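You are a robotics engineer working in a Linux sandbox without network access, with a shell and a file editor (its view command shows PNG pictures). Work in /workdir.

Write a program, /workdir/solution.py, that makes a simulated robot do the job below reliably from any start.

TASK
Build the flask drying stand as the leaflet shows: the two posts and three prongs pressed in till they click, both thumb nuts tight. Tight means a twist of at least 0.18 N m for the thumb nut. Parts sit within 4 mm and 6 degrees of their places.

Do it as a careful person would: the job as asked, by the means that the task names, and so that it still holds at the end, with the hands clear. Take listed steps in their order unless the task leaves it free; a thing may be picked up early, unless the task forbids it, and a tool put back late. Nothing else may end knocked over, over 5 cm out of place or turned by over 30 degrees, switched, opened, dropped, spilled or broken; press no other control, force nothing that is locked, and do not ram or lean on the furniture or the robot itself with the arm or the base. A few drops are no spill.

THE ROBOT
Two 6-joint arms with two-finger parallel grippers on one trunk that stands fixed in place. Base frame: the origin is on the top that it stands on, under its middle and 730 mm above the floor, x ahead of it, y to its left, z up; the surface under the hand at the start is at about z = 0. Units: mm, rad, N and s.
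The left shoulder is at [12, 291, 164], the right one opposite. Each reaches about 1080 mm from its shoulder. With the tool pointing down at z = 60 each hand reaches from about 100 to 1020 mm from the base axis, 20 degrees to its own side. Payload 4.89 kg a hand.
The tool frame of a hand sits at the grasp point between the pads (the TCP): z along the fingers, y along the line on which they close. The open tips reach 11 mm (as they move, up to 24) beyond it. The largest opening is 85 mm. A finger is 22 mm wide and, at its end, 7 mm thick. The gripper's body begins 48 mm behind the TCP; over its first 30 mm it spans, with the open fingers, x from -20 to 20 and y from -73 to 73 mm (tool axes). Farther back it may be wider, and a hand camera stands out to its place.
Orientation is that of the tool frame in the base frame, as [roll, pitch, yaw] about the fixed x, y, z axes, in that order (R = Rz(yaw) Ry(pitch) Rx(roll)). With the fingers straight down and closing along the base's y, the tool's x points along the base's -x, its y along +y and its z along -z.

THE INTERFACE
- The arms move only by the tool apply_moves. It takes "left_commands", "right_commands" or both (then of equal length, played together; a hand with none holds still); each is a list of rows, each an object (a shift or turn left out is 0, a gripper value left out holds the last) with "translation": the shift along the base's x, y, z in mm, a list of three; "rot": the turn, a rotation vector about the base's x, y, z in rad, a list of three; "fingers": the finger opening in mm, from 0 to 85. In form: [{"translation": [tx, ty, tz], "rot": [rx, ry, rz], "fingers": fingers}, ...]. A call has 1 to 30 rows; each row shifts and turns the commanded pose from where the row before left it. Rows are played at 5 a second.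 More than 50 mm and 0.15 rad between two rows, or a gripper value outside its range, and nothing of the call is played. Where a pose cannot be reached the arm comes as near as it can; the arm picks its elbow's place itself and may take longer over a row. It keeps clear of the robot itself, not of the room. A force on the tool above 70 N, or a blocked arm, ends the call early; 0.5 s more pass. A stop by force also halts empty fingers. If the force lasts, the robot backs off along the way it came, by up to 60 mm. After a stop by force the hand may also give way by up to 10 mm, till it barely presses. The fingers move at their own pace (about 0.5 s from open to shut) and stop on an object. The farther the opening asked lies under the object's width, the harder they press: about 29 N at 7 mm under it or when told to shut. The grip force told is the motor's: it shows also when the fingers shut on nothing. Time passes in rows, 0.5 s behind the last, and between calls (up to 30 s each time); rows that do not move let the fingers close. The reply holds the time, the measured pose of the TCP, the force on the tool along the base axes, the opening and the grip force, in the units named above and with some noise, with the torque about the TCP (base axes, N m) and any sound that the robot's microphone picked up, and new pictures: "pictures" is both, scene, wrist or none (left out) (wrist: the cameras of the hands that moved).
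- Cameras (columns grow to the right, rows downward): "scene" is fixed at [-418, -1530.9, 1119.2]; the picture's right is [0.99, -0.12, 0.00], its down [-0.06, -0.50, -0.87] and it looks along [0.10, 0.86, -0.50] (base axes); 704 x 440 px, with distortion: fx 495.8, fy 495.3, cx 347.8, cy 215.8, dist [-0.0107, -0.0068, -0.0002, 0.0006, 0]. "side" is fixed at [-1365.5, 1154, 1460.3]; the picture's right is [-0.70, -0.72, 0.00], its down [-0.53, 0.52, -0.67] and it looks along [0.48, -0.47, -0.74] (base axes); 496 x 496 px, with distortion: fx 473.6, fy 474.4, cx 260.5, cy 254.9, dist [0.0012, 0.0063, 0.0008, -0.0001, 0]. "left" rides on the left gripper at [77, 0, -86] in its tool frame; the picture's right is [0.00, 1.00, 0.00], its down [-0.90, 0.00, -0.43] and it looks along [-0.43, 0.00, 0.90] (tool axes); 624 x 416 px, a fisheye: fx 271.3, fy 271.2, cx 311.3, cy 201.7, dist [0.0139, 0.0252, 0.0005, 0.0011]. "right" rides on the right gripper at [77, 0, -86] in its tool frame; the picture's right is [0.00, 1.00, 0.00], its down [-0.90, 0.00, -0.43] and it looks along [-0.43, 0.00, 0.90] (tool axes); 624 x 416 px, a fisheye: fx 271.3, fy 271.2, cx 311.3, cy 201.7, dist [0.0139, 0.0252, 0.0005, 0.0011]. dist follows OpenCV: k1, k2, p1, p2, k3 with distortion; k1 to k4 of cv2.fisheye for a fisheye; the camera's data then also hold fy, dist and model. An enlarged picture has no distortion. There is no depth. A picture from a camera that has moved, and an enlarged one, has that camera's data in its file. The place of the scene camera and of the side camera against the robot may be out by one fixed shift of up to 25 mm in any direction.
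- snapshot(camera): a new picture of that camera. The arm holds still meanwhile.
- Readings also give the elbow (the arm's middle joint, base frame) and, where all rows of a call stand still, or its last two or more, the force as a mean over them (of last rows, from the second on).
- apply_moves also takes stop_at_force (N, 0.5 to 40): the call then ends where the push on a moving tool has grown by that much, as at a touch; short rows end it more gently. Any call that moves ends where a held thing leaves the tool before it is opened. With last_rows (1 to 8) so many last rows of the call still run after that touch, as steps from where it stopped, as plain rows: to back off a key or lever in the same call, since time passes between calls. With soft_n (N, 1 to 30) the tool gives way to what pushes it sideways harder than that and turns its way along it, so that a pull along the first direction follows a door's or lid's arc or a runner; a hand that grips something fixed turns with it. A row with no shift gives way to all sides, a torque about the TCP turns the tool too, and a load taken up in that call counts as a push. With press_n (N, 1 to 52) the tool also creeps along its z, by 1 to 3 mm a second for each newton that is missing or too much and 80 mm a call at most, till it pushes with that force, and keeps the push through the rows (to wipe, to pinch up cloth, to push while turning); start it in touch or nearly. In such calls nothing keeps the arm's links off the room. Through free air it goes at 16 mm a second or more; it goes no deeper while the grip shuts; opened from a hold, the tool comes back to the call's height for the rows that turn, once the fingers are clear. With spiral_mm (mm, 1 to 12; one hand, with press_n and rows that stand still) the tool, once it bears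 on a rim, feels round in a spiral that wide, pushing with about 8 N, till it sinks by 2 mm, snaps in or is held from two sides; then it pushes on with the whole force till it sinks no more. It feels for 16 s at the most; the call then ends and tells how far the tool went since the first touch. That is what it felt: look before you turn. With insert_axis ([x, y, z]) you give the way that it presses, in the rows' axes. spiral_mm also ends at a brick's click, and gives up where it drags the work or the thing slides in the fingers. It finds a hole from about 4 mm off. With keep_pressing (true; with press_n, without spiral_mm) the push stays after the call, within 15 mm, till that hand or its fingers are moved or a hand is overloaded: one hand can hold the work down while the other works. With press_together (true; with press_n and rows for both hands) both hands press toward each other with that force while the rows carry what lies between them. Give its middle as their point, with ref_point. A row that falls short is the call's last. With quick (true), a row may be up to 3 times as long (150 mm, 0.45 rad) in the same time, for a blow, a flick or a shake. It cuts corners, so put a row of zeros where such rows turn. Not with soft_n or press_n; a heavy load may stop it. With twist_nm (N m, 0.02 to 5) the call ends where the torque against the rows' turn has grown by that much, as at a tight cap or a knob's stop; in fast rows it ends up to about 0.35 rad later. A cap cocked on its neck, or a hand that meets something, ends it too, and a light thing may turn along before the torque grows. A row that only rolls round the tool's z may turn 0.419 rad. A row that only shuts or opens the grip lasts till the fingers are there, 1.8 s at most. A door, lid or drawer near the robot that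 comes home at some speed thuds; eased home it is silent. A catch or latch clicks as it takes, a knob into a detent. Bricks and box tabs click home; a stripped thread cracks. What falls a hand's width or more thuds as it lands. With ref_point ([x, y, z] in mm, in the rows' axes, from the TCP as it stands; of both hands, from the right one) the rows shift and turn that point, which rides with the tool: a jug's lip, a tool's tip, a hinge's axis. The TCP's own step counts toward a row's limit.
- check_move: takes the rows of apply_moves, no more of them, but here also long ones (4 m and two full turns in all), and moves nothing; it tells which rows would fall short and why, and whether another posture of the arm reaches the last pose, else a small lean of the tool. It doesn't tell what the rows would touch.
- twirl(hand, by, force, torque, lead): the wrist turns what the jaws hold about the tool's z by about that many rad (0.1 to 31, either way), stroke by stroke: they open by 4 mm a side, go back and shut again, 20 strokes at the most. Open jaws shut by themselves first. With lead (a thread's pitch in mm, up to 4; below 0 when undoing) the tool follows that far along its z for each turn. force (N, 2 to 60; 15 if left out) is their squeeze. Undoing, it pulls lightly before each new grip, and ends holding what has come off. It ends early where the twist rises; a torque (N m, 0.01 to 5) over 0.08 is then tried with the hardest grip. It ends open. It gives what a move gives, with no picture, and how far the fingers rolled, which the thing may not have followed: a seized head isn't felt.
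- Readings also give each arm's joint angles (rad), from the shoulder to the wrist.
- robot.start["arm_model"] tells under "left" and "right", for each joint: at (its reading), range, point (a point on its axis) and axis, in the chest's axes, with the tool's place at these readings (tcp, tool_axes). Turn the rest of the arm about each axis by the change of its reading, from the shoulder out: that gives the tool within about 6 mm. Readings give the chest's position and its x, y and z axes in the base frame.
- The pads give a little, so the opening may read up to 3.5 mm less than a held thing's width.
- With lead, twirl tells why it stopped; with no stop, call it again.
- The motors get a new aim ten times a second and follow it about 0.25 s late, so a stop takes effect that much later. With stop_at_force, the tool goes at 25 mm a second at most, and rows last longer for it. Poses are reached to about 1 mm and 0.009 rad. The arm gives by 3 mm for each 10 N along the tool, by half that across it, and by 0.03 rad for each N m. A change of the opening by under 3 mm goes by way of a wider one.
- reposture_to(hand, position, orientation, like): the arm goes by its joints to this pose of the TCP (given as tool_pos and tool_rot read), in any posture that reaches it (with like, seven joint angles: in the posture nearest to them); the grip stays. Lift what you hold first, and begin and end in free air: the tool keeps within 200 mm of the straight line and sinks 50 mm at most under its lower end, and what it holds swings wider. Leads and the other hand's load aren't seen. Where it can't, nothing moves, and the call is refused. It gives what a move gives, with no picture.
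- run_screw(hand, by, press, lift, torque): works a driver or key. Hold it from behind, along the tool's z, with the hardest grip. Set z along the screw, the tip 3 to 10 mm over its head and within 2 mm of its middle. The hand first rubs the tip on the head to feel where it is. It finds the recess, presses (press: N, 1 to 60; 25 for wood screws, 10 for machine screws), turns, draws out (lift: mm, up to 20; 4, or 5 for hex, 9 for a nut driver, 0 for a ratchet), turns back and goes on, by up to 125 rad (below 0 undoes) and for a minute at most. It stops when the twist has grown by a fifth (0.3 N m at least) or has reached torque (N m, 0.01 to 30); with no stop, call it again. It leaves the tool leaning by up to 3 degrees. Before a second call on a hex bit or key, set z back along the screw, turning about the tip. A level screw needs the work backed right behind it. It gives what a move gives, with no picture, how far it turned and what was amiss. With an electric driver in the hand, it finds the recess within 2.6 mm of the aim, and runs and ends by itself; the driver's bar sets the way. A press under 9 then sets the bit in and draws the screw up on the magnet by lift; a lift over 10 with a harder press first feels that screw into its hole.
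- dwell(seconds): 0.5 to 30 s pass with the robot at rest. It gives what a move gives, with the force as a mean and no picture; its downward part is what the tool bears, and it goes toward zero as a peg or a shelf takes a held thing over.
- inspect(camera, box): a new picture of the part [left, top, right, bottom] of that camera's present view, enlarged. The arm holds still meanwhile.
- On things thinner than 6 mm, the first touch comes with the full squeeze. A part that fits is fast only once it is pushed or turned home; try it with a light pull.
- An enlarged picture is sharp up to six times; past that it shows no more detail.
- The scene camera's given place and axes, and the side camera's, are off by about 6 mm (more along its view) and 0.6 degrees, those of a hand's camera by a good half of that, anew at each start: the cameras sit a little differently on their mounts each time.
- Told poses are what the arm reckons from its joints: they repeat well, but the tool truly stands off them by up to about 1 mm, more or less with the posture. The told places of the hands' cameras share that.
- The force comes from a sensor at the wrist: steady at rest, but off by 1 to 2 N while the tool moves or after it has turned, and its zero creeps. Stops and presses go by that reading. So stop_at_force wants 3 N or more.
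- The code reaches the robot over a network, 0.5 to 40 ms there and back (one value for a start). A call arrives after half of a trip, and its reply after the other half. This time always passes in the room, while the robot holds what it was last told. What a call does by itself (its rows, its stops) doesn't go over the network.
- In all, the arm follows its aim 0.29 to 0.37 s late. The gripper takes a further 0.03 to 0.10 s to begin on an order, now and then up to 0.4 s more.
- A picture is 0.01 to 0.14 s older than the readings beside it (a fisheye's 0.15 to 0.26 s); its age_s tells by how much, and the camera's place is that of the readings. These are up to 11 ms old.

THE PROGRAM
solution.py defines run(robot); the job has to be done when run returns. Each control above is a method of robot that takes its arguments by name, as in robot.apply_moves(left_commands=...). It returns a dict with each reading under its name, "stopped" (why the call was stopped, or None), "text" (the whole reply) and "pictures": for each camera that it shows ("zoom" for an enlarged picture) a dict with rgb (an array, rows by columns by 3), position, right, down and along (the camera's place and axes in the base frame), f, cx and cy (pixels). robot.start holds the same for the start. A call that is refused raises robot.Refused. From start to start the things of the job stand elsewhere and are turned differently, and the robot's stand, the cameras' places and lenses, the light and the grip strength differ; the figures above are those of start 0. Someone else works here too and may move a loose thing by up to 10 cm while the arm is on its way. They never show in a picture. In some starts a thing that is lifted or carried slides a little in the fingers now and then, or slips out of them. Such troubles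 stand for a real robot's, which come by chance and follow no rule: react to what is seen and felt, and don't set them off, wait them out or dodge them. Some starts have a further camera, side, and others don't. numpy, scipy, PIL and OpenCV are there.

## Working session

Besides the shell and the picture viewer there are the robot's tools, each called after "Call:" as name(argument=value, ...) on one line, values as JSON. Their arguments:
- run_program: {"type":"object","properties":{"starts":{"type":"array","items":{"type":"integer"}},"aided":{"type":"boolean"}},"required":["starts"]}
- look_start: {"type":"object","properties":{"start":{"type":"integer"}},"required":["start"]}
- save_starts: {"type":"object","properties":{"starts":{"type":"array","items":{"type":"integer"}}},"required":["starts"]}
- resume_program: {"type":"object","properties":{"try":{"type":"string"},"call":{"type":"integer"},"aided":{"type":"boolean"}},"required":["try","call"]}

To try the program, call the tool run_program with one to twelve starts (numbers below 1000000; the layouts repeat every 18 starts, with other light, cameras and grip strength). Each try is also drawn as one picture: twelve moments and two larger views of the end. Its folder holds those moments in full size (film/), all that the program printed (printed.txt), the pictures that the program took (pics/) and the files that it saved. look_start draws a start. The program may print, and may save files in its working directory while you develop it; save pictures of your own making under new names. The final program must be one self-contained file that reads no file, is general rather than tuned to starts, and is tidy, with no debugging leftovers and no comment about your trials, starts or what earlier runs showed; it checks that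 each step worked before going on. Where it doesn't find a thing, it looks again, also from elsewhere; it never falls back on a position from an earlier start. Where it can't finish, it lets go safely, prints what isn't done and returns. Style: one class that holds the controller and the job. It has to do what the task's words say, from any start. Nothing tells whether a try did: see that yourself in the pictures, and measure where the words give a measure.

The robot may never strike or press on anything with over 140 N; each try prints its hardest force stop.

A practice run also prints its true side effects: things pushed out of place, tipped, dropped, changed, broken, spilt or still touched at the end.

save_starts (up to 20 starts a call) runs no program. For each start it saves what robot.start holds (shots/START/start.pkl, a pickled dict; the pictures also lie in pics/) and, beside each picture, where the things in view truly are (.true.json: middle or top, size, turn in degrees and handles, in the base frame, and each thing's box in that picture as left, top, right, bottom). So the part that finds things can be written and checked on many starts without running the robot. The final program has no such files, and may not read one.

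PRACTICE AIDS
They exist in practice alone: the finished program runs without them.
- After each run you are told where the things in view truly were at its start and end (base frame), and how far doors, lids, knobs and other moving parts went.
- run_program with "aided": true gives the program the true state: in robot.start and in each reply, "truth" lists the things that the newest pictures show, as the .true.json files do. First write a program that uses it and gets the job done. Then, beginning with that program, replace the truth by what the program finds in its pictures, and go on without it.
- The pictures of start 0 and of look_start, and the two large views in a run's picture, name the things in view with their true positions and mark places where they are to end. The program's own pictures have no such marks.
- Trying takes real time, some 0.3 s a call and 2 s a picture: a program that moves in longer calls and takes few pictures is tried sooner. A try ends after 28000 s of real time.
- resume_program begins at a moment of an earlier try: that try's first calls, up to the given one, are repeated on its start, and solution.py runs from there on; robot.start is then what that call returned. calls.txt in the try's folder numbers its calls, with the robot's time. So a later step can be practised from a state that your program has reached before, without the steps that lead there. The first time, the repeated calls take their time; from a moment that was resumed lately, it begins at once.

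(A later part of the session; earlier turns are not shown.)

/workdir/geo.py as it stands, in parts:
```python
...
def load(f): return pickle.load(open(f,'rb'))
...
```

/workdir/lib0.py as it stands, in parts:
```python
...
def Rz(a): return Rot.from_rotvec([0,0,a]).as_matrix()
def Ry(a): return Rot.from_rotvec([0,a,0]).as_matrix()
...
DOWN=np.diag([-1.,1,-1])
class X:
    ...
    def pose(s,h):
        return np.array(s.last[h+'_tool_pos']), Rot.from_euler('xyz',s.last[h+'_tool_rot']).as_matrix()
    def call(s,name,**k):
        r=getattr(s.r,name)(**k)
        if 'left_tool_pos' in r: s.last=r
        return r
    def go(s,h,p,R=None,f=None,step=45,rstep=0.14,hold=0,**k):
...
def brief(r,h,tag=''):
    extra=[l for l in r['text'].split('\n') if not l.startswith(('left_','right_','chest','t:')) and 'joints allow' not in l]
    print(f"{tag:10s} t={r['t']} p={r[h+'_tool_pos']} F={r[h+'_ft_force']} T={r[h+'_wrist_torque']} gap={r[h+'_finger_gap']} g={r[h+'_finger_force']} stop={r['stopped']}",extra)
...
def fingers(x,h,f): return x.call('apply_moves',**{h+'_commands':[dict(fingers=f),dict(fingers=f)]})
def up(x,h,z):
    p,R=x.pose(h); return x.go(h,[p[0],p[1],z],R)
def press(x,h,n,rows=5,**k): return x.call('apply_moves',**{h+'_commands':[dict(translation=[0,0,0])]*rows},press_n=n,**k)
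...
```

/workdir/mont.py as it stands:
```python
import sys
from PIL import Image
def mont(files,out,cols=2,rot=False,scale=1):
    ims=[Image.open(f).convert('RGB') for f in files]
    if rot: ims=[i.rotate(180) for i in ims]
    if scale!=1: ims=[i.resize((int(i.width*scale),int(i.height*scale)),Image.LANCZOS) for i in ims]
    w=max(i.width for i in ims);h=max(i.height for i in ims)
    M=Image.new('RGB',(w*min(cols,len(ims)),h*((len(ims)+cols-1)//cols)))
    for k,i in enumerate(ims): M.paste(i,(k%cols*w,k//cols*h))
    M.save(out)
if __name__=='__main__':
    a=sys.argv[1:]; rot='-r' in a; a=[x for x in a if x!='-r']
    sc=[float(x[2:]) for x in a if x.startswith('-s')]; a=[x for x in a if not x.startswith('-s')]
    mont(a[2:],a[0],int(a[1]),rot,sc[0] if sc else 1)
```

```bash
cd /workdir; D=runs/009_start0; python3 mont.py -r -s0.8 v/a.png 3 $D/{hand0,hand1,hand2,mast0,mast1}.png; grep -n "apply_moves" $D/calls.txt | sed -n '/^18[0-9]\|^19[0-9]/p' | tr '\n' ' '; (cat lib0.py; cat <<'E'
def tr(x,names): return [(t['centre'],t['yaw'],t['foot_top_z']) for t in x.call('snapshot',camera='right')['truth'] if t['name'] in names and t['centre'][1]>100]
def run(robot):
    x=X(robot); h='right'
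    r=x.call('dwell',seconds=0.5)
    for i in range(16):
        r=x.call('apply_moves',right_commands=[dict(rot=[0,0,-0.035])]*2+[dict()]*2)
        print(r['right_joint angles'][-1],r['right_wrist_torque'],r['right_ft_force'],r['right_finger_gap'],r['right_tool_pos'],tr(x,['thumb nut','square post']),r['stopped'],r.get('heard'))
    brief(fingers(x,h,45),h,'open'); up(x,h,300)
E
) > solution.py
```

```text
180:180 467.3 s apply_moves 182:182 468.7 s apply_moves 184:184 470.2 s apply_moves 186:186 471.6 s apply_moves 188:188 473.0 s apply_moves 190:190 474.4 s apply_moves 192:192 475.9 s apply_moves 194:194 477.3 s apply_moves 196:196 478.7 s apply_moves 198:198 480.1 s apply_moves 
```

View /workdir/v/a.png

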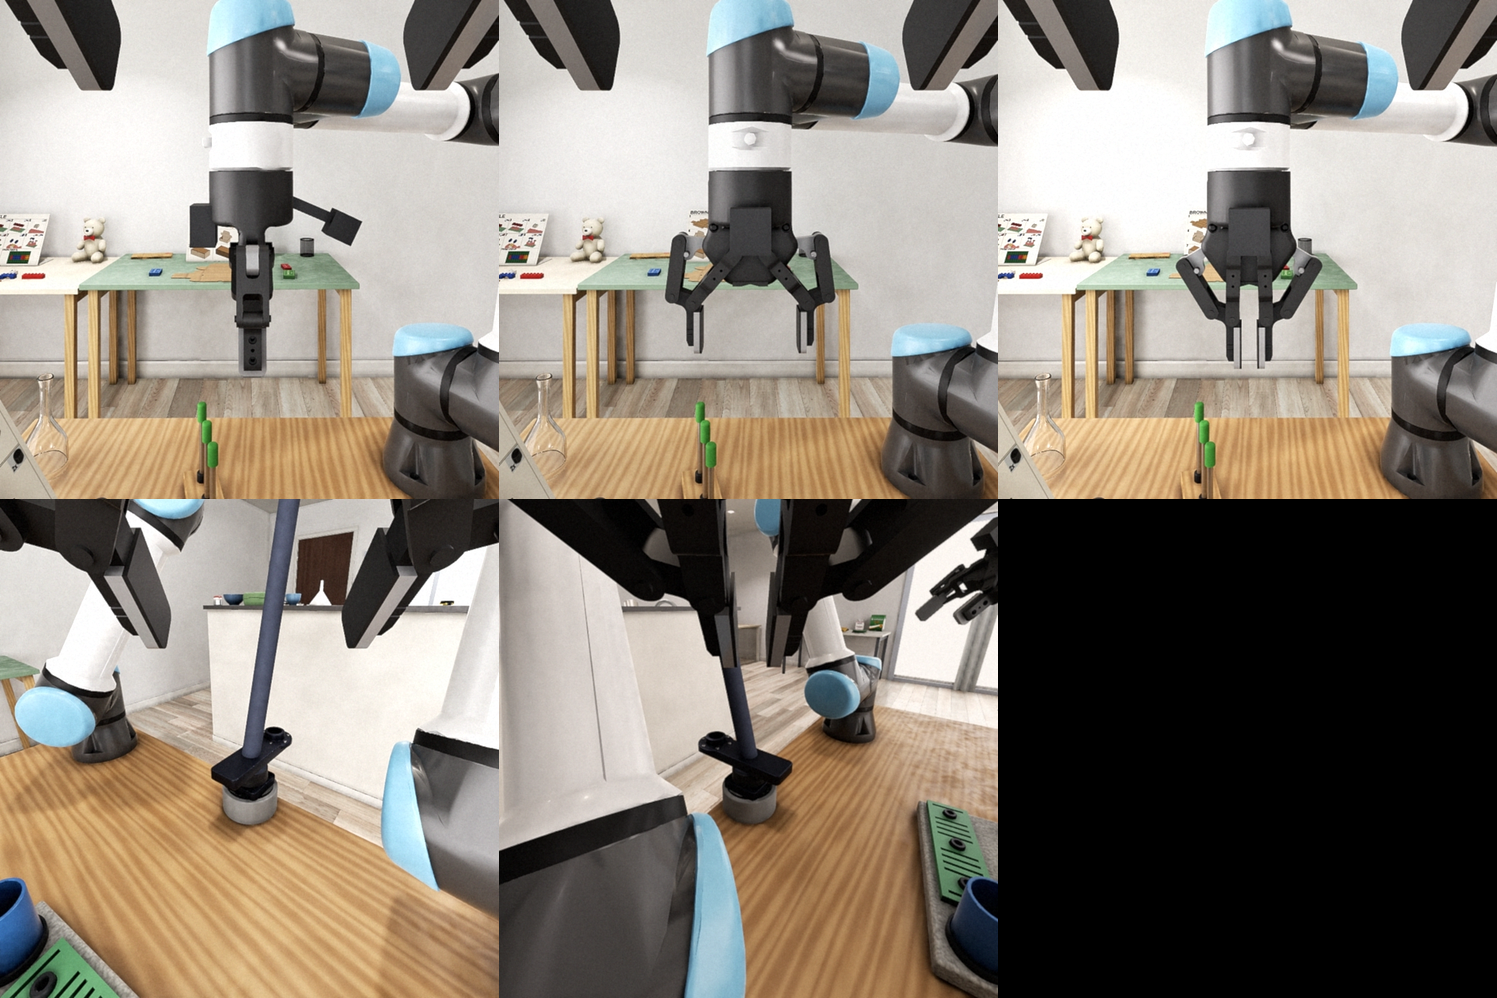

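Call:
resume_program(try="runs/009_start0", call=193, aided=true)

```text
start 0: the program ran to its end; ended at 504 s after 35 calls; force stops 0; side effects: none; picture: runs/010_start0/film.png
truly, at the start (base frame, mm): drying stand base middle [350.0, 52.0, 26.0], turned -82.0 degrees; draining grid middle [181.0, 263.0, 5.0], turned -87.0 degrees; slotted shelf middle [514.0, 389.0, 5.0], turned -123.0 degrees; brush cup middle [263.0, -163.0, 35.0], turned -110.0 degrees; flask prong middle [400.0, -283.0, 70.0], turned -77.0 degrees; flask prong middle [412.0, -332.0, 70.0], turned -77.0 degrees; flask prong middle [423.0, -381.0, 70.0], turned -77.0 degrees; square post middle [378.0, -186.0, 78.0], turned -77.0 degrees; thumb nut middle [289.0, -237.0, 9.0], turned -122.0 degrees; square post middle [389.0, -235.0, 78.0], turned -77.0 degrees; thumb nut middle [561.0, -334.0, 9.0], turned 146.0 degrees; drying stand leaflet middle [625.0, -36.0, 133.0], turned -90.0 degrees; bud vase middle [680.0, -430.0, 75.0], turned -90.0 degrees; peg holder middle [400.0, -283.0, 9.0], turned -77.0 degrees
truly, at the end (base frame, mm): drying stand base middle [349.0, 52.0, 26.0], turned -82.0 degrees; draining grid middle [309.0, 77.0, 29.0], turned -82.0 degrees; slotted shelf middle [393.0, 58.0, 154.0], turned -82.0 degrees; brush cup middle [326.0, -49.0, 59.0], turned -6.0 degrees; flask prong middle [399.0, -283.0, 70.0], turned -76.0 degrees; flask prong middle [411.0, -331.0, 70.0], turned -76.0 degrees; flask prong middle [423.0, -380.0, 70.0], turned -76.0 degrees; square post middle [380.0, 157.0, 97.0], turned -83.0 degrees; thumb nut middle [380.0, 157.0, 168.0], turned -159.0 degrees; square post middle [407.0, -41.0, 97.0], turned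 -82.0 degrees; thumb nut middle [561.0, -334.0, 9.0], turned 146.0 degrees; drying stand leaflet middle [625.0, -36.0, 133.0], turned -90.0 degrees; paper napkins middle [670.0, 510.0, 66.0], turned -78.0 degrees; napkin holder middle [670.0, 510.0, 47.0], turned -78.0 degrees
.0, 170.0]), ([380.0, 157.0, 168.0], -121.0, [159.0, 177.0])] None snap
-0.312 [0.31, -0.33, 0.08] [-7.2, -2.4, 2.1] 27.3 [379.4, 156.5, 188.1] [([380.0, 157.0, 97.0], -83.0, [24.0, 170.0]), ([380.0, 157.0, 168.0], -125.0, [159.0, 177.0])] None None
-0.239 [0.21, -0.47, 0.15] [-7.5, -2.3, 1.3] 27.3 [379.5, 156.6, 188.1] [([380.0, 157.0, 97.0], -83.0, [24.0, 170.0]), ([380.0, 157.0, 168.0], -130.0, [159.0, 177.0])] None None
-0.171 [0.2, -0.42, 0.16] [-7.0, -2.2, 1.5] 27.3 [379.5, 156.6, 188.1] [([380.0, 157.0, 97.0], -83.0, [24.0, 170.0]), ([380.0, 157.0, 168.0], -134.0, [159.0, 177.0])] None None
-0.101 [0.23, -0.26, 0.17] [-3.9, -1.9, 1.9] 27.3 [380.1, 156.9, 188.1] [([380.0, 157.0, 97.0], -83.0, [24.0, 170.0]), ([381.0, 157.0, 168.0], -138.0, [159.0, 177.0])] None pop
-0.033 [0.24, -0.29, 0.24] [-2.5, -2.1, 1.8] 27.3 [379.8, 156.9, 188.2] [([380.0, 157.0, 97.0], -83.0, [24.0, 170.0]), ([380.0, 157.0, 168.0], -141.0, [159.0, 177.0])] None snap
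0.037 [0.19, -0.36, 0.38] [-2.1, -1.2, 2.3] 27.3 [379.9, 156.9, 188.2] [([380.0, 157.0, 97.0], -83.0, [24.0, 170.0]), ([380.0, 157.0, 168.0], -145.0, [159.0, 177.0])] None None
0.108 [0.22, -0.2, 0.33] [-1.5, -1.2, 1.0] 27.3 [379.9, 157.0, 188.2] [([380.0, 157.0, 97.0], -83.0, [24.0, 170.0]), ([380.0, 157.0, 168.0], -149.0, [159.0, 177.0])] None None
0.176 [0.01, -0.35, 0.38] [-1.9, -1.3, 0.9] 27.3 [379.9, 157.0, 188.2] [([380.0, 157.0, 97.0], -83.0, [24.0, 170.0]), ([380.0, 157.0, 168.0], -153.0, [159.0, 177.0])] None None
0.244 [0.25, -0.17, 0.34] [-1.6, -1.8, 2.0] 27.3 [379.9, 157.0, 188.2] [([380.0, 157.0, 97.0], -83.0, [24.0, 170.0]), ([380.0, 157.0, 168.0], -156.0, [159.0, 177.0])] None None
0.316 [0.16, -0.03, 0.36] [-1.7, -2.1, 2.4] 27.5 [379.8, 157.0, 188.1] [([380.0, 157.0, 97.0], -83.0, [24.0, 170.0]), ([380.0, 157.0, 168.0], -158.0, [159.0, 177.0])] None None
0.384 [0.14, -0.07, 0.29] [-0.7, -0.4, 0.8] 27.5 [379.8, 157.0, 188.1] [([380.0, 157.0, 97.0], -83.0, [24.0, 170.0]), ([380.0, 157.0, 168.0], -159.0, [159.0, 177.0])] None None
0.461 [0.19, -0.04, 0.29] [-0.6, -0.5, 0.8] 27.9 [379.7, 157.1, 188.1] [([380.0, 157.0, 97.0], -83.0, [24.0, 170.0]), ([380.0, 157.0, 168.0], -159.0, [159.0, 177.0])] None None
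0.529 [0.11, -0.04, 0.14] [-1.1, -0.6, 0.8] 27.9 [379.5, 156.9, 187.9] [([380.0, 157.0, 97.0], -83.0, [24.0, 170.0]), ([380.0, 157.0, 168.0], -159.0, [159.0, 177.0])] None None
open       t=502.5 p=[379.7, 156.9, 188.3] F=[-0.7, -0.6, 0.6] T=[0.06, -0.09, 0.02] gap=45.1 g=0.1 stop=None ['heard: pop']
```

```bash
cd /workdir; head -3 runs/010_start0/printed.txt | cut -c1-250; grep -l "pop" runs/00[4-8]*/printed.txt; (cat lib0.py; cat <<'E'
def tr(x,names=('thumb nut','square post')): return [(t['centre'],t['yaw']) for t in x.call('snapshot',camera='right')['truth'] if t['name'] in names and t['centre'][1]>100]
def run(robot):
    x=X(robot); h='right'
    r=x.call('dwell',seconds=0.5)
    for i in range(3):
        r=x.call('twirl',hand=h,by=6.0,force=25,torque=0.30,lead=1.0); brief(r,h,'twirl'); print('    ',r['right_joint angles'][-1],tr(x))
        brief(fingers(x,h,42),h,'open')
    p,R=x.pose(h)
    brief(fingers(x,h,0),h,'shut')
    brief(press(x,h,10,5),h,'press10')
    brief(press(x,h,1,5),h,'press1')
    for k in range(8):
        brief(x.call('apply_moves',right_commands=[dict(translation=[0,0,1.0])]+[dict()]*3),h,'pull')
    print(tr(x))
    brief(press(x,h,5,5),h,'press5')
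    brief(press(x,h,10,5),h,'press10')
    brief(press(x,h,15,5),h,'press15')
    brief(fingers(x,h,45),h,'open'); print(tr(x)); up(x,h,300)
E
) > solution.py
```

```text
-0.517 [0.25, -0.54, 0.05] [-8.2, -5.4, 1.8] 27.3 [379.5, 156.5, 188.1] [([380.0, 157.0, 97.0], -82.0, [24.0, 170.0]), ([380.0, 157.0, 168.0], -114.0, [159.0, 177.0])] None None
-0.449 [0.39, -0.38, 0.04] [-5.4, -2.7, 2.1] 27.3 [379.7, 156.5, 188.0] [([380.0, 157.0, 97.0], -83.0, [24.0, 170.0]), ([380.0, 157.0, 168.0], -118.0, [159.0, 177.0])] None pop
-0.384 [0.36, -0.27, 0.06] [-7.1, -2.6, 1.8] 27.3 [379.4, 156.5, 188.1] [([380.0, 157.0, 97.0], -83.0, [24.0, 170.0]), ([380.0, 157.0, 168.0], -121.0, [159.0, 177.0])] None snap
```

Call:
resume_program(try="runs/007_start0", call=173, aided=true)

```text
start 0: the program ran to its end; ended at 516 s after 28 calls; force stops 0; side effects: none; picture: runs/011_start0/film.png
truly, at the start (base frame, mm): drying stand base middle [350.0, 52.0, 26.0], turned -82.0 degrees; draining grid middle [181.0, 263.0, 5.0], turned -87.0 degrees; slotted shelf middle [514.0, 389.0, 5.0], turned -123.0 degrees; brush cup middle [263.0, -163.0, 35.0], turned -110.0 degrees; flask prong middle [400.0, -283.0, 70.0], turned -77.0 degrees; flask prong middle [412.0, -332.0, 70.0], turned -77.0 degrees; flask prong middle [423.0, -381.0, 70.0], turned -77.0 degrees; square post middle [378.0, -186.0, 78.0], turned -77.0 degrees; thumb nut middle [289.0, -237.0, 9.0], turned -122.0 degrees; square post middle [389.0, -235.0, 78.0], turned -77.0 degrees; thumb nut middle [561.0, -334.0, 9.0], turned 146.0 degrees; drying stand leaflet middle [625.0, -36.0, 133.0], turned -90.0 degrees; bud vase middle [680.0, -430.0, 75.0], turned -90.0 degrees; peg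 holder middle [400.0, -283.0, 9.0], turned -77.0 degrees
truly, at the end (base frame, mm): drying stand base middle [349.0, 52.0, 26.0], turned -82.0 degrees; draining grid middle [309.0, 77.0, 29.0], turned -82.0 degrees; slotted shelf middle [393.0, 58.0, 154.0], turned -82.0 degrees; brush cup middle [326.0, -49.0, 59.0], turned -5.0 degrees; flask prong middle [399.0, -283.0, 70.0], turned -76.0 degrees; flask prong middle [411.0, -331.0, 70.0], turned -76.0 degrees; flask prong middle [423.0, -380.0, 70.0], turned -76.0 degrees; square post middle [380.0, 157.0, 97.0], turned -82.0 degrees; thumb nut middle [380.0, 157.0, 168.0], turned -145.0 degrees; square post middle [407.0, -41.0, 97.0], turned -82.0 degrees; thumb nut middle [561.0, -334.0, 9.0], turned 146.0 degrees; drying stand leaflet middle [625.0, -36.0, 133.0], turned -90.0 degrees; paper napkins middle [670.0, 510.0, 66.0], turned -78.0 degrees; napkin holder middle [670.0, 510.0, 47.0], turned -78.0 degrees
504 [([379.0, 157.0, 97.0], -82.0), ([379.0, 157.0, 168.0], -144.0)]
open       t=488.5 p=[379.7, 156.9, 188.5] F=[-0.9, -0.3, 0.7] T=[0.02, -0.15, 0.0] gap=42.4 g=0.1 stop=None []
twirl      t=491.7 p=[379.5, 156.8, 188.6] F=[-1.4, -1.3, 1.0] T=[0.15, -0.05, -0.3] gap=26.9 g=29.1 stop=it has come off its thread and is still held ['fingers rolled: 0.017', 'strokes: 1', 'stopped: it has come off its thread and is still held']
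     0.517 [([380.0, 157.0, 97.0], -82.0), ([379.0, 157.0, 168.0], -145.0)]
open       t=492.9 p=[379.6, 156.8, 188.6] F=[-1.3, -0.8, 0.7] T=[0.1, -0.17, 0.01] gap=42.4 g=0.1 stop=None []
shut       t=494.1 p=[379.6, 156.8, 188.9] F=[-0.9, -0.9, 1.9] T=[0.11, -0.09, -0.01] gap=27.3 g=28.2 stop=None ['heard: snap']
press10    t=495.7 p=[379.7, 156.9, 188.9] F=[-2.0, -2.8, 11.9] T=[0.07, -0.01, 0.02] gap=27.3 g=29.2 stop=None []
press1     t=497.3 p=[379.7, 156.9, 188.9] F=[-0.7, -1.2, 1.1] T=[0.08, -0.09, 0.0] gap=27.3 g=28.9 stop=None []
pull       t=498.7 p=[379.6, 156.9, 188.9] F=[-0.5, -0.9, -1.9] T=[0.15, -0.01, 0.01] gap=27.3 g=28.7 stop=None []
pull       t=500.1 p=[379.6, 156.8, 188.9] F=[-0.5, -0.6, -5.7] T=[0.17, -0.08, 0.01] gap=27.3 g=28.8 stop=None []
pull       t=501.5 p=[379.9, 157.0, 191.8] F=[-0.7, -0.8, -0.9] T=[0.07, -0.08, -0.02] gap=27.3 g=28.7 stop=None ['heard: pop']
pull       t=502.9 p=[379.9, 157.0, 192.3] F=[-0.9, -0.8, -1.4] T=[0.11, -0.12, 0.0] gap=27.3 g=28.9 stop=None []
pull       t=504.3 p=[379.5, 157.1, 193.3] F=[-0.7, -1.2, -1.6] T=[0.17, -0.1, 0.01] gap=27.3 g=28.8 stop=None []
pull       t=505.8 p=[379.6, 157.0, 194.8] F=[-0.7, -1.2, -0.8] T=[0.18, -0.1, -0.01] gap=27.3 g=28.6 stop=None []
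pull       t=507.1 p=[379.6, 157.0, 195.3] F=[-0.7, -0.6, -1.1] T=[0.08, -0.1, 0.0] gap=27.3 g=28.7 stop=None []
pull       t=508.6 p=[379.6, 156.9, 196.8] F=[-0.7, -0.8, -1.2] T=[0.11, -0.1, 0.01] gap=27.3 g=28.7 stop=None []
[([380.0, 157.0, 105.0], -82.0), ([380.0, 157.0, 176.0], -145.0)]
press5     t=510.2 p=[379.6, 157.1, 188.7] F=[-1.4, -1.5, 4.8] T=[0.11, -0.11, 0.03] gap=27.3 g=28.6 stop=None ['heard: snap']
press10    t=511.8 p=[379.7, 157.1, 188.7] F=[-1.8, -3.2, 9.2] T=[0.17, -0.02, 0.0] gap=27.3 g=28.8 stop=None []
press15    t=513.4 p=[379.7, 157.1, 188.6] F=[-2.7, -2.9, 13.0] T=[-0.03, -0.15, 0.01] gap=27.3 g=28.9 stop=None []
open       t=515.0 p=[379.6, 157.1, 188.6] F=[-0.9, -0.3, 0.7] T=[0.03, -0.14, 0.0] gap=45.1 g=0.1 stop=None []
[([380.0, 157.0, 97.0], -82.0), ([380.0, 157.0, 168.0], -145.0)]
```

```bash
cd /workdir; head -12 runs/011_start0/printed.txt | cut -c1-250
```

```text
twirl      t=482.6 p=[380.0, 157.0, 188.5] F=[-0.5, -1.2, 1.4] T=[0.11, -0.08, 0.02] gap=27.3 g=28.9 stop=it has come off its thread and is still held ['fingers rolled: 1.815', 'strokes: 3', 'stopped: it has come off its thread and is still held']
     0.485 [([380.0, 157.0, 97.0], -82.0), ([380.0, 157.0, 168.0], -143.0)]
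open       t=484.1 p=[380.0, 157.0, 188.4] F=[-0.8, -0.8, 0.9] T=[0.11, -0.13, 0.01] gap=42.4 g=0.1 stop=None []
twirl      t=487.3 p=[379.7, 156.9, 188.5] F=[-1.8, -1.2, 1.0] T=[0.14, -0.12, -0.31] gap=26.9 g=28.9 stop=it has come off its thread and is still held ['heard: pop', 'fingers rolled: 0.017', 'strokes: 1', 'stopped: it has come off its thread and is 
     0.504 [([379.0, 157.0, 97.0], -82.0), ([379.0, 157.0, 168.0], -144.0)]
open       t=488.5 p=[379.7, 156.9, 188.5] F=[-0.9, -0.3, 0.7] T=[0.02, -0.15, 0.0] gap=42.4 g=0.1 stop=None []
twirl      t=491.7 p=[379.5, 156.8, 188.6] F=[-1.4, -1.3, 1.0] T=[0.15, -0.05, -0.3] gap=26.9 g=29.1 stop=it has come off its thread and is still held ['fingers rolled: 0.017', 'strokes: 1', 'stopped: it has come off its thread and is still held']
     0.517 [([380.0, 157.0, 97.0], -82.0), ([379.0, 157.0, 168.0], -145.0)]
open       t=492.9 p=[379.6, 156.8, 188.6] F=[-1.3, -0.8, 0.7] T=[0.1, -0.17, 0.01] gap=42.4 g=0.1 stop=None []
shut       t=494.1 p=[379.6, 156.8, 188.9] F=[-0.9, -0.9, 1.9] T=[0.11, -0.09, -0.01] gap=27.3 g=28.2 stop=None ['heard: snap']
press10    t=495.7 p=[379.7, 156.9, 188.9] F=[-2.0, -2.8, 11.9] T=[0.07, -0.01, 0.02] gap=27.3 g=29.2 stop=None []
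press1     t=497.3 p=[379.7, 156.9, 188.9] F=[-0.7, -1.2, 1.1] T=[0.08, -0.09, 0.0] gap=27.3 g=28.9 stop=None []
```

```bash
cd /workdir; cat > kin.py <<'E'
import numpy as np
from scipy.spatial.transform import Rotation as Rot
UP=np.array([0,0,1.])
def frames(side,q):
    q1,q2,q4,q5,q6,q7=q
    u=np.array([np.cos(q1),np.sin(q1),0]); h=np.array([-u[1],u[0],0]); b=np.array([60,-420,164.])
    e=b+425*(u*np.sin(q2)+UP*np.cos(q2)); w1=e+392*(u*np.sin(q2+q4)+UP*np.cos(q2+q4))
    ph=q2+q4-q5; a=-(u*np.cos(ph)-UP*np.sin(ph)); w2=w1+134*h; w=w2-100*a
    z=np.sin(q6)*np.cross(a,h)+np.cos(q6)*h; x=np.cos(q7)*a+np.sin(q7)*np.cross(z,a)
    M=np.array([1,side,1.]); m=lambda v:v*M
    T=np.eye(4); T[:3,0]=m(x); T[:3,2]=m(z); T[:3,1]=np.cross(m(z),m(x)); T[:3,3]=m(w+242*z)
    return T,dict(b=m(b),e=m(e),w1=m(w1),w2=m(w2),w=m(w),h=m(h),a=m(a))
def ik(side,T):
    M=np.array([1,side,1.]); z=T[:3,2]*M; x=T[:3,0]*M; w=T[:3,3]*M-242*z-[60,-420,164]
    r=np.hypot(w[0],w[1])
    if r<140: return None
    q1=np.arctan2(w[1],w[0])-np.arcsin(134/r); u=np.array([np.cos(q1),np.sin(q1),0]); h=np.array([-u[1],u[0],0])
    a=np.cross(h,z); a/=np.linalg.norm(a); w2=w+100*a; U,Z=w2@u,w2[2]
    c=(U*U+Z*Z-425**2-392**2)/(2*425*392)
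    if abs(c)>1: return None
    q4=np.arccos(c); q2=np.arctan2(U,Z)-np.arctan2(392*np.sin(q4),425+392*c)
    return np.array([q1,q2,q4,q2+q4-np.arctan2(a[2],-a@u),np.arccos(z@h),np.arctan2(x@np.cross(z,a),x@a)])
E
python3 - <<'E'
import pickle,numpy as np
from kin import *
for s in (0,11):
  d=pickle.load(open(f'shots/{s}/start.pkl','rb'))
  for h,sd in(('right',1),('left',-1)):
    q=np.delete(d['arm_model'][h]['at'],2); T,_=frames(sd,q); print(T[:3,3].round(1),d[h+'_tool_pos'],(ik(sd,T)-q).round(5), abs(T[:3,:3].T-d['arm_model'][h]['tool_axes']).max())
E
(cat lib0.py kin.py; cat <<'E'
import re
def run(robot):
    x=X(robot); rng=np.random.default_rng(0); out=[]
    x.go('left',[450,200,350]); x.go('left',[420,620,350],T(30)); x.go('left',[100,850,350],T(80))
    x.go('right',[400,-300,330],hold=2)
    q0=np.delete(x.last['right_joint angles'],2); ql=np.delete(x.last['left_joint angles'],2)
    while len(out)<700:
        k=len(out)%7
        a=rng.uniform(-1.2,2.4)
        if k<4: p=np.array([60,-420,0])+rng.uniform(100,260)*np.array([np.cos(a),np.sin(a),0])+[0,0,rng.choice([25,25,70,130,250])]
        elif k<6: p=np.array([rng.uniform(-80,150),rng.uniform(-250,250),rng.choice([25,25,70,200,350])])
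        else: p=np.array([rng.uniform(0,260),rng.uniform(200,450),rng.choice([25,25,70])])
        R=Rz(rng.uniform(-3.14,3.14))@Ry(rng.choice([0,0,1,1,1])*rng.uniform(-0.8,0.8))@DOWN
        G=np.eye(4); G[:3,:3]=R; G[:3,3]=p; q=ik(1,G)
        if q is None or abs(q[5])>3 or q[2]>2.85: continue
        Hh=G.copy(); Hh[:3,3]-=R[:,2]*(350-p[2])/-R[2,2]; qh=ik(1,Hh)
        if qh is None: continue
        Q=[q0+(qh-q0)*t for t in np.linspace(0,1,11)]
        for t in np.linspace(0,1,21)[1:]:
            A=G.copy(); A[:3,3]=Hh[:3,3]*(1-t)+p*t; Q.append(ik(1,A))
        if any(v is None for v in Q): continue
        Ts=[frames(1,v)[0] for v in Q]
        rows=[dict(translation=(b[:3,3]-a[:3,3]).tolist(),rot=Rot.from_matrix(b[:3,:3]@a[:3,:3].T).as_rotvec().tolist()) for a,b in zip(Ts,Ts[1:])]
        out.append((Q,ql,robot.check_move(right_commands=rows)['text']))
    pickle.dump(out,open('checks.pkl','wb'))
E
) > solution.py
```

```text
[ 549.1 -380.9  327.2] [549.1, -380.9, 327.1] [-0.  0. -0. -0.  0. -0.] 9.645213695640229e-05
[553.2  92.  274.2] [553.2, 91.8, 274.1] [ 0. -0.  0.  0.  0.  0.] 0.00011611038121273736
[ 206.3 -926.6  288.9] [205.9, -926.6, 289.0] [0. 0. 0. 0. 0. 0.] 7.046294694609335e-05
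[ 551.5 -103.8  250.1] [551.5, -103.8, 250.1] [0. 0. 0. 0. 0. 0.] 8.763960606078128e-05
```

Call:
run_program(starts=[0])

```text
start 0: the program ran to its end; ended at 16 s after 704 calls; force stops 0; side effects: none; picture: runs/012_start0/film.png
truly, at the start (base frame, mm): drying stand base middle [350.0, 52.0, 26.0], turned -82.0 degrees; draining grid middle [181.0, 263.0, 5.0], turned -87.0 degrees; slotted shelf middle [514.0, 389.0, 5.0], turned -123.0 degrees; brush cup middle [263.0, -163.0, 35.0], turned -110.0 degrees; flask prong middle [400.0, -283.0, 70.0], turned -77.0 degrees; flask prong middle [412.0, -332.0, 70.0], turned -77.0 degrees; flask prong middle [423.0, -381.0, 70.0], turned -77.0 degrees; square post middle [378.0, -186.0, 78.0], turned -77.0 degrees; thumb nut middle [289.0, -237.0, 9.0], turned -122.0 degrees; square post middle [389.0, -235.0, 78.0], turned -77.0 degrees; thumb nut middle [561.0, -334.0, 9.0], turned 146.0 degrees; drying stand leaflet middle [625.0, -36.0, 133.0], turned -90.0 degrees; bud vase middle [680.0, -430.0, 75.0], turned -90.0 degrees; peg holder middle [400.0, -283.0, 9.0], turned -77.0 degrees
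truly, at the end (base frame, mm): drying stand base middle [350.0, 52.0, 26.0], turned -82.0 degrees; draining grid middle [181.0, 263.0, 5.0], turned -87.0 degrees; slotted shelf middle [514.0, 389.0, 5.0], turned -123.0 degrees; brush cup middle [263.0, -163.0, 35.0], turned -110.0 degrees; flask prong middle [400.0, -283.0, 70.0], turned -77.0 degrees; flask prong middle [412.0, -332.0, 70.0], turned -77.0 degrees; flask prong middle [423.0, -381.0, 70.0], turned -77.0 degrees; square post middle [378.0, -186.0, 78.0], turned -77.0 degrees; thumb nut middle [289.0, -237.0, 9.0], turned -122.0 degrees; square post middle [389.0, -235.0, 78.0], turned -77.0 degrees; thumb nut middle [561.0, -334.0, 9.0], turned 146.0 degrees; peg holder middle [400.0, -283.0, 9.0], turned -77.0 degrees; drying stand leaflet middle [625.0, -36.0, 133.0], turned -90.0 degrees; bud vase middle [680.0, -430.0, 75.0], turned -90.0 degrees
```

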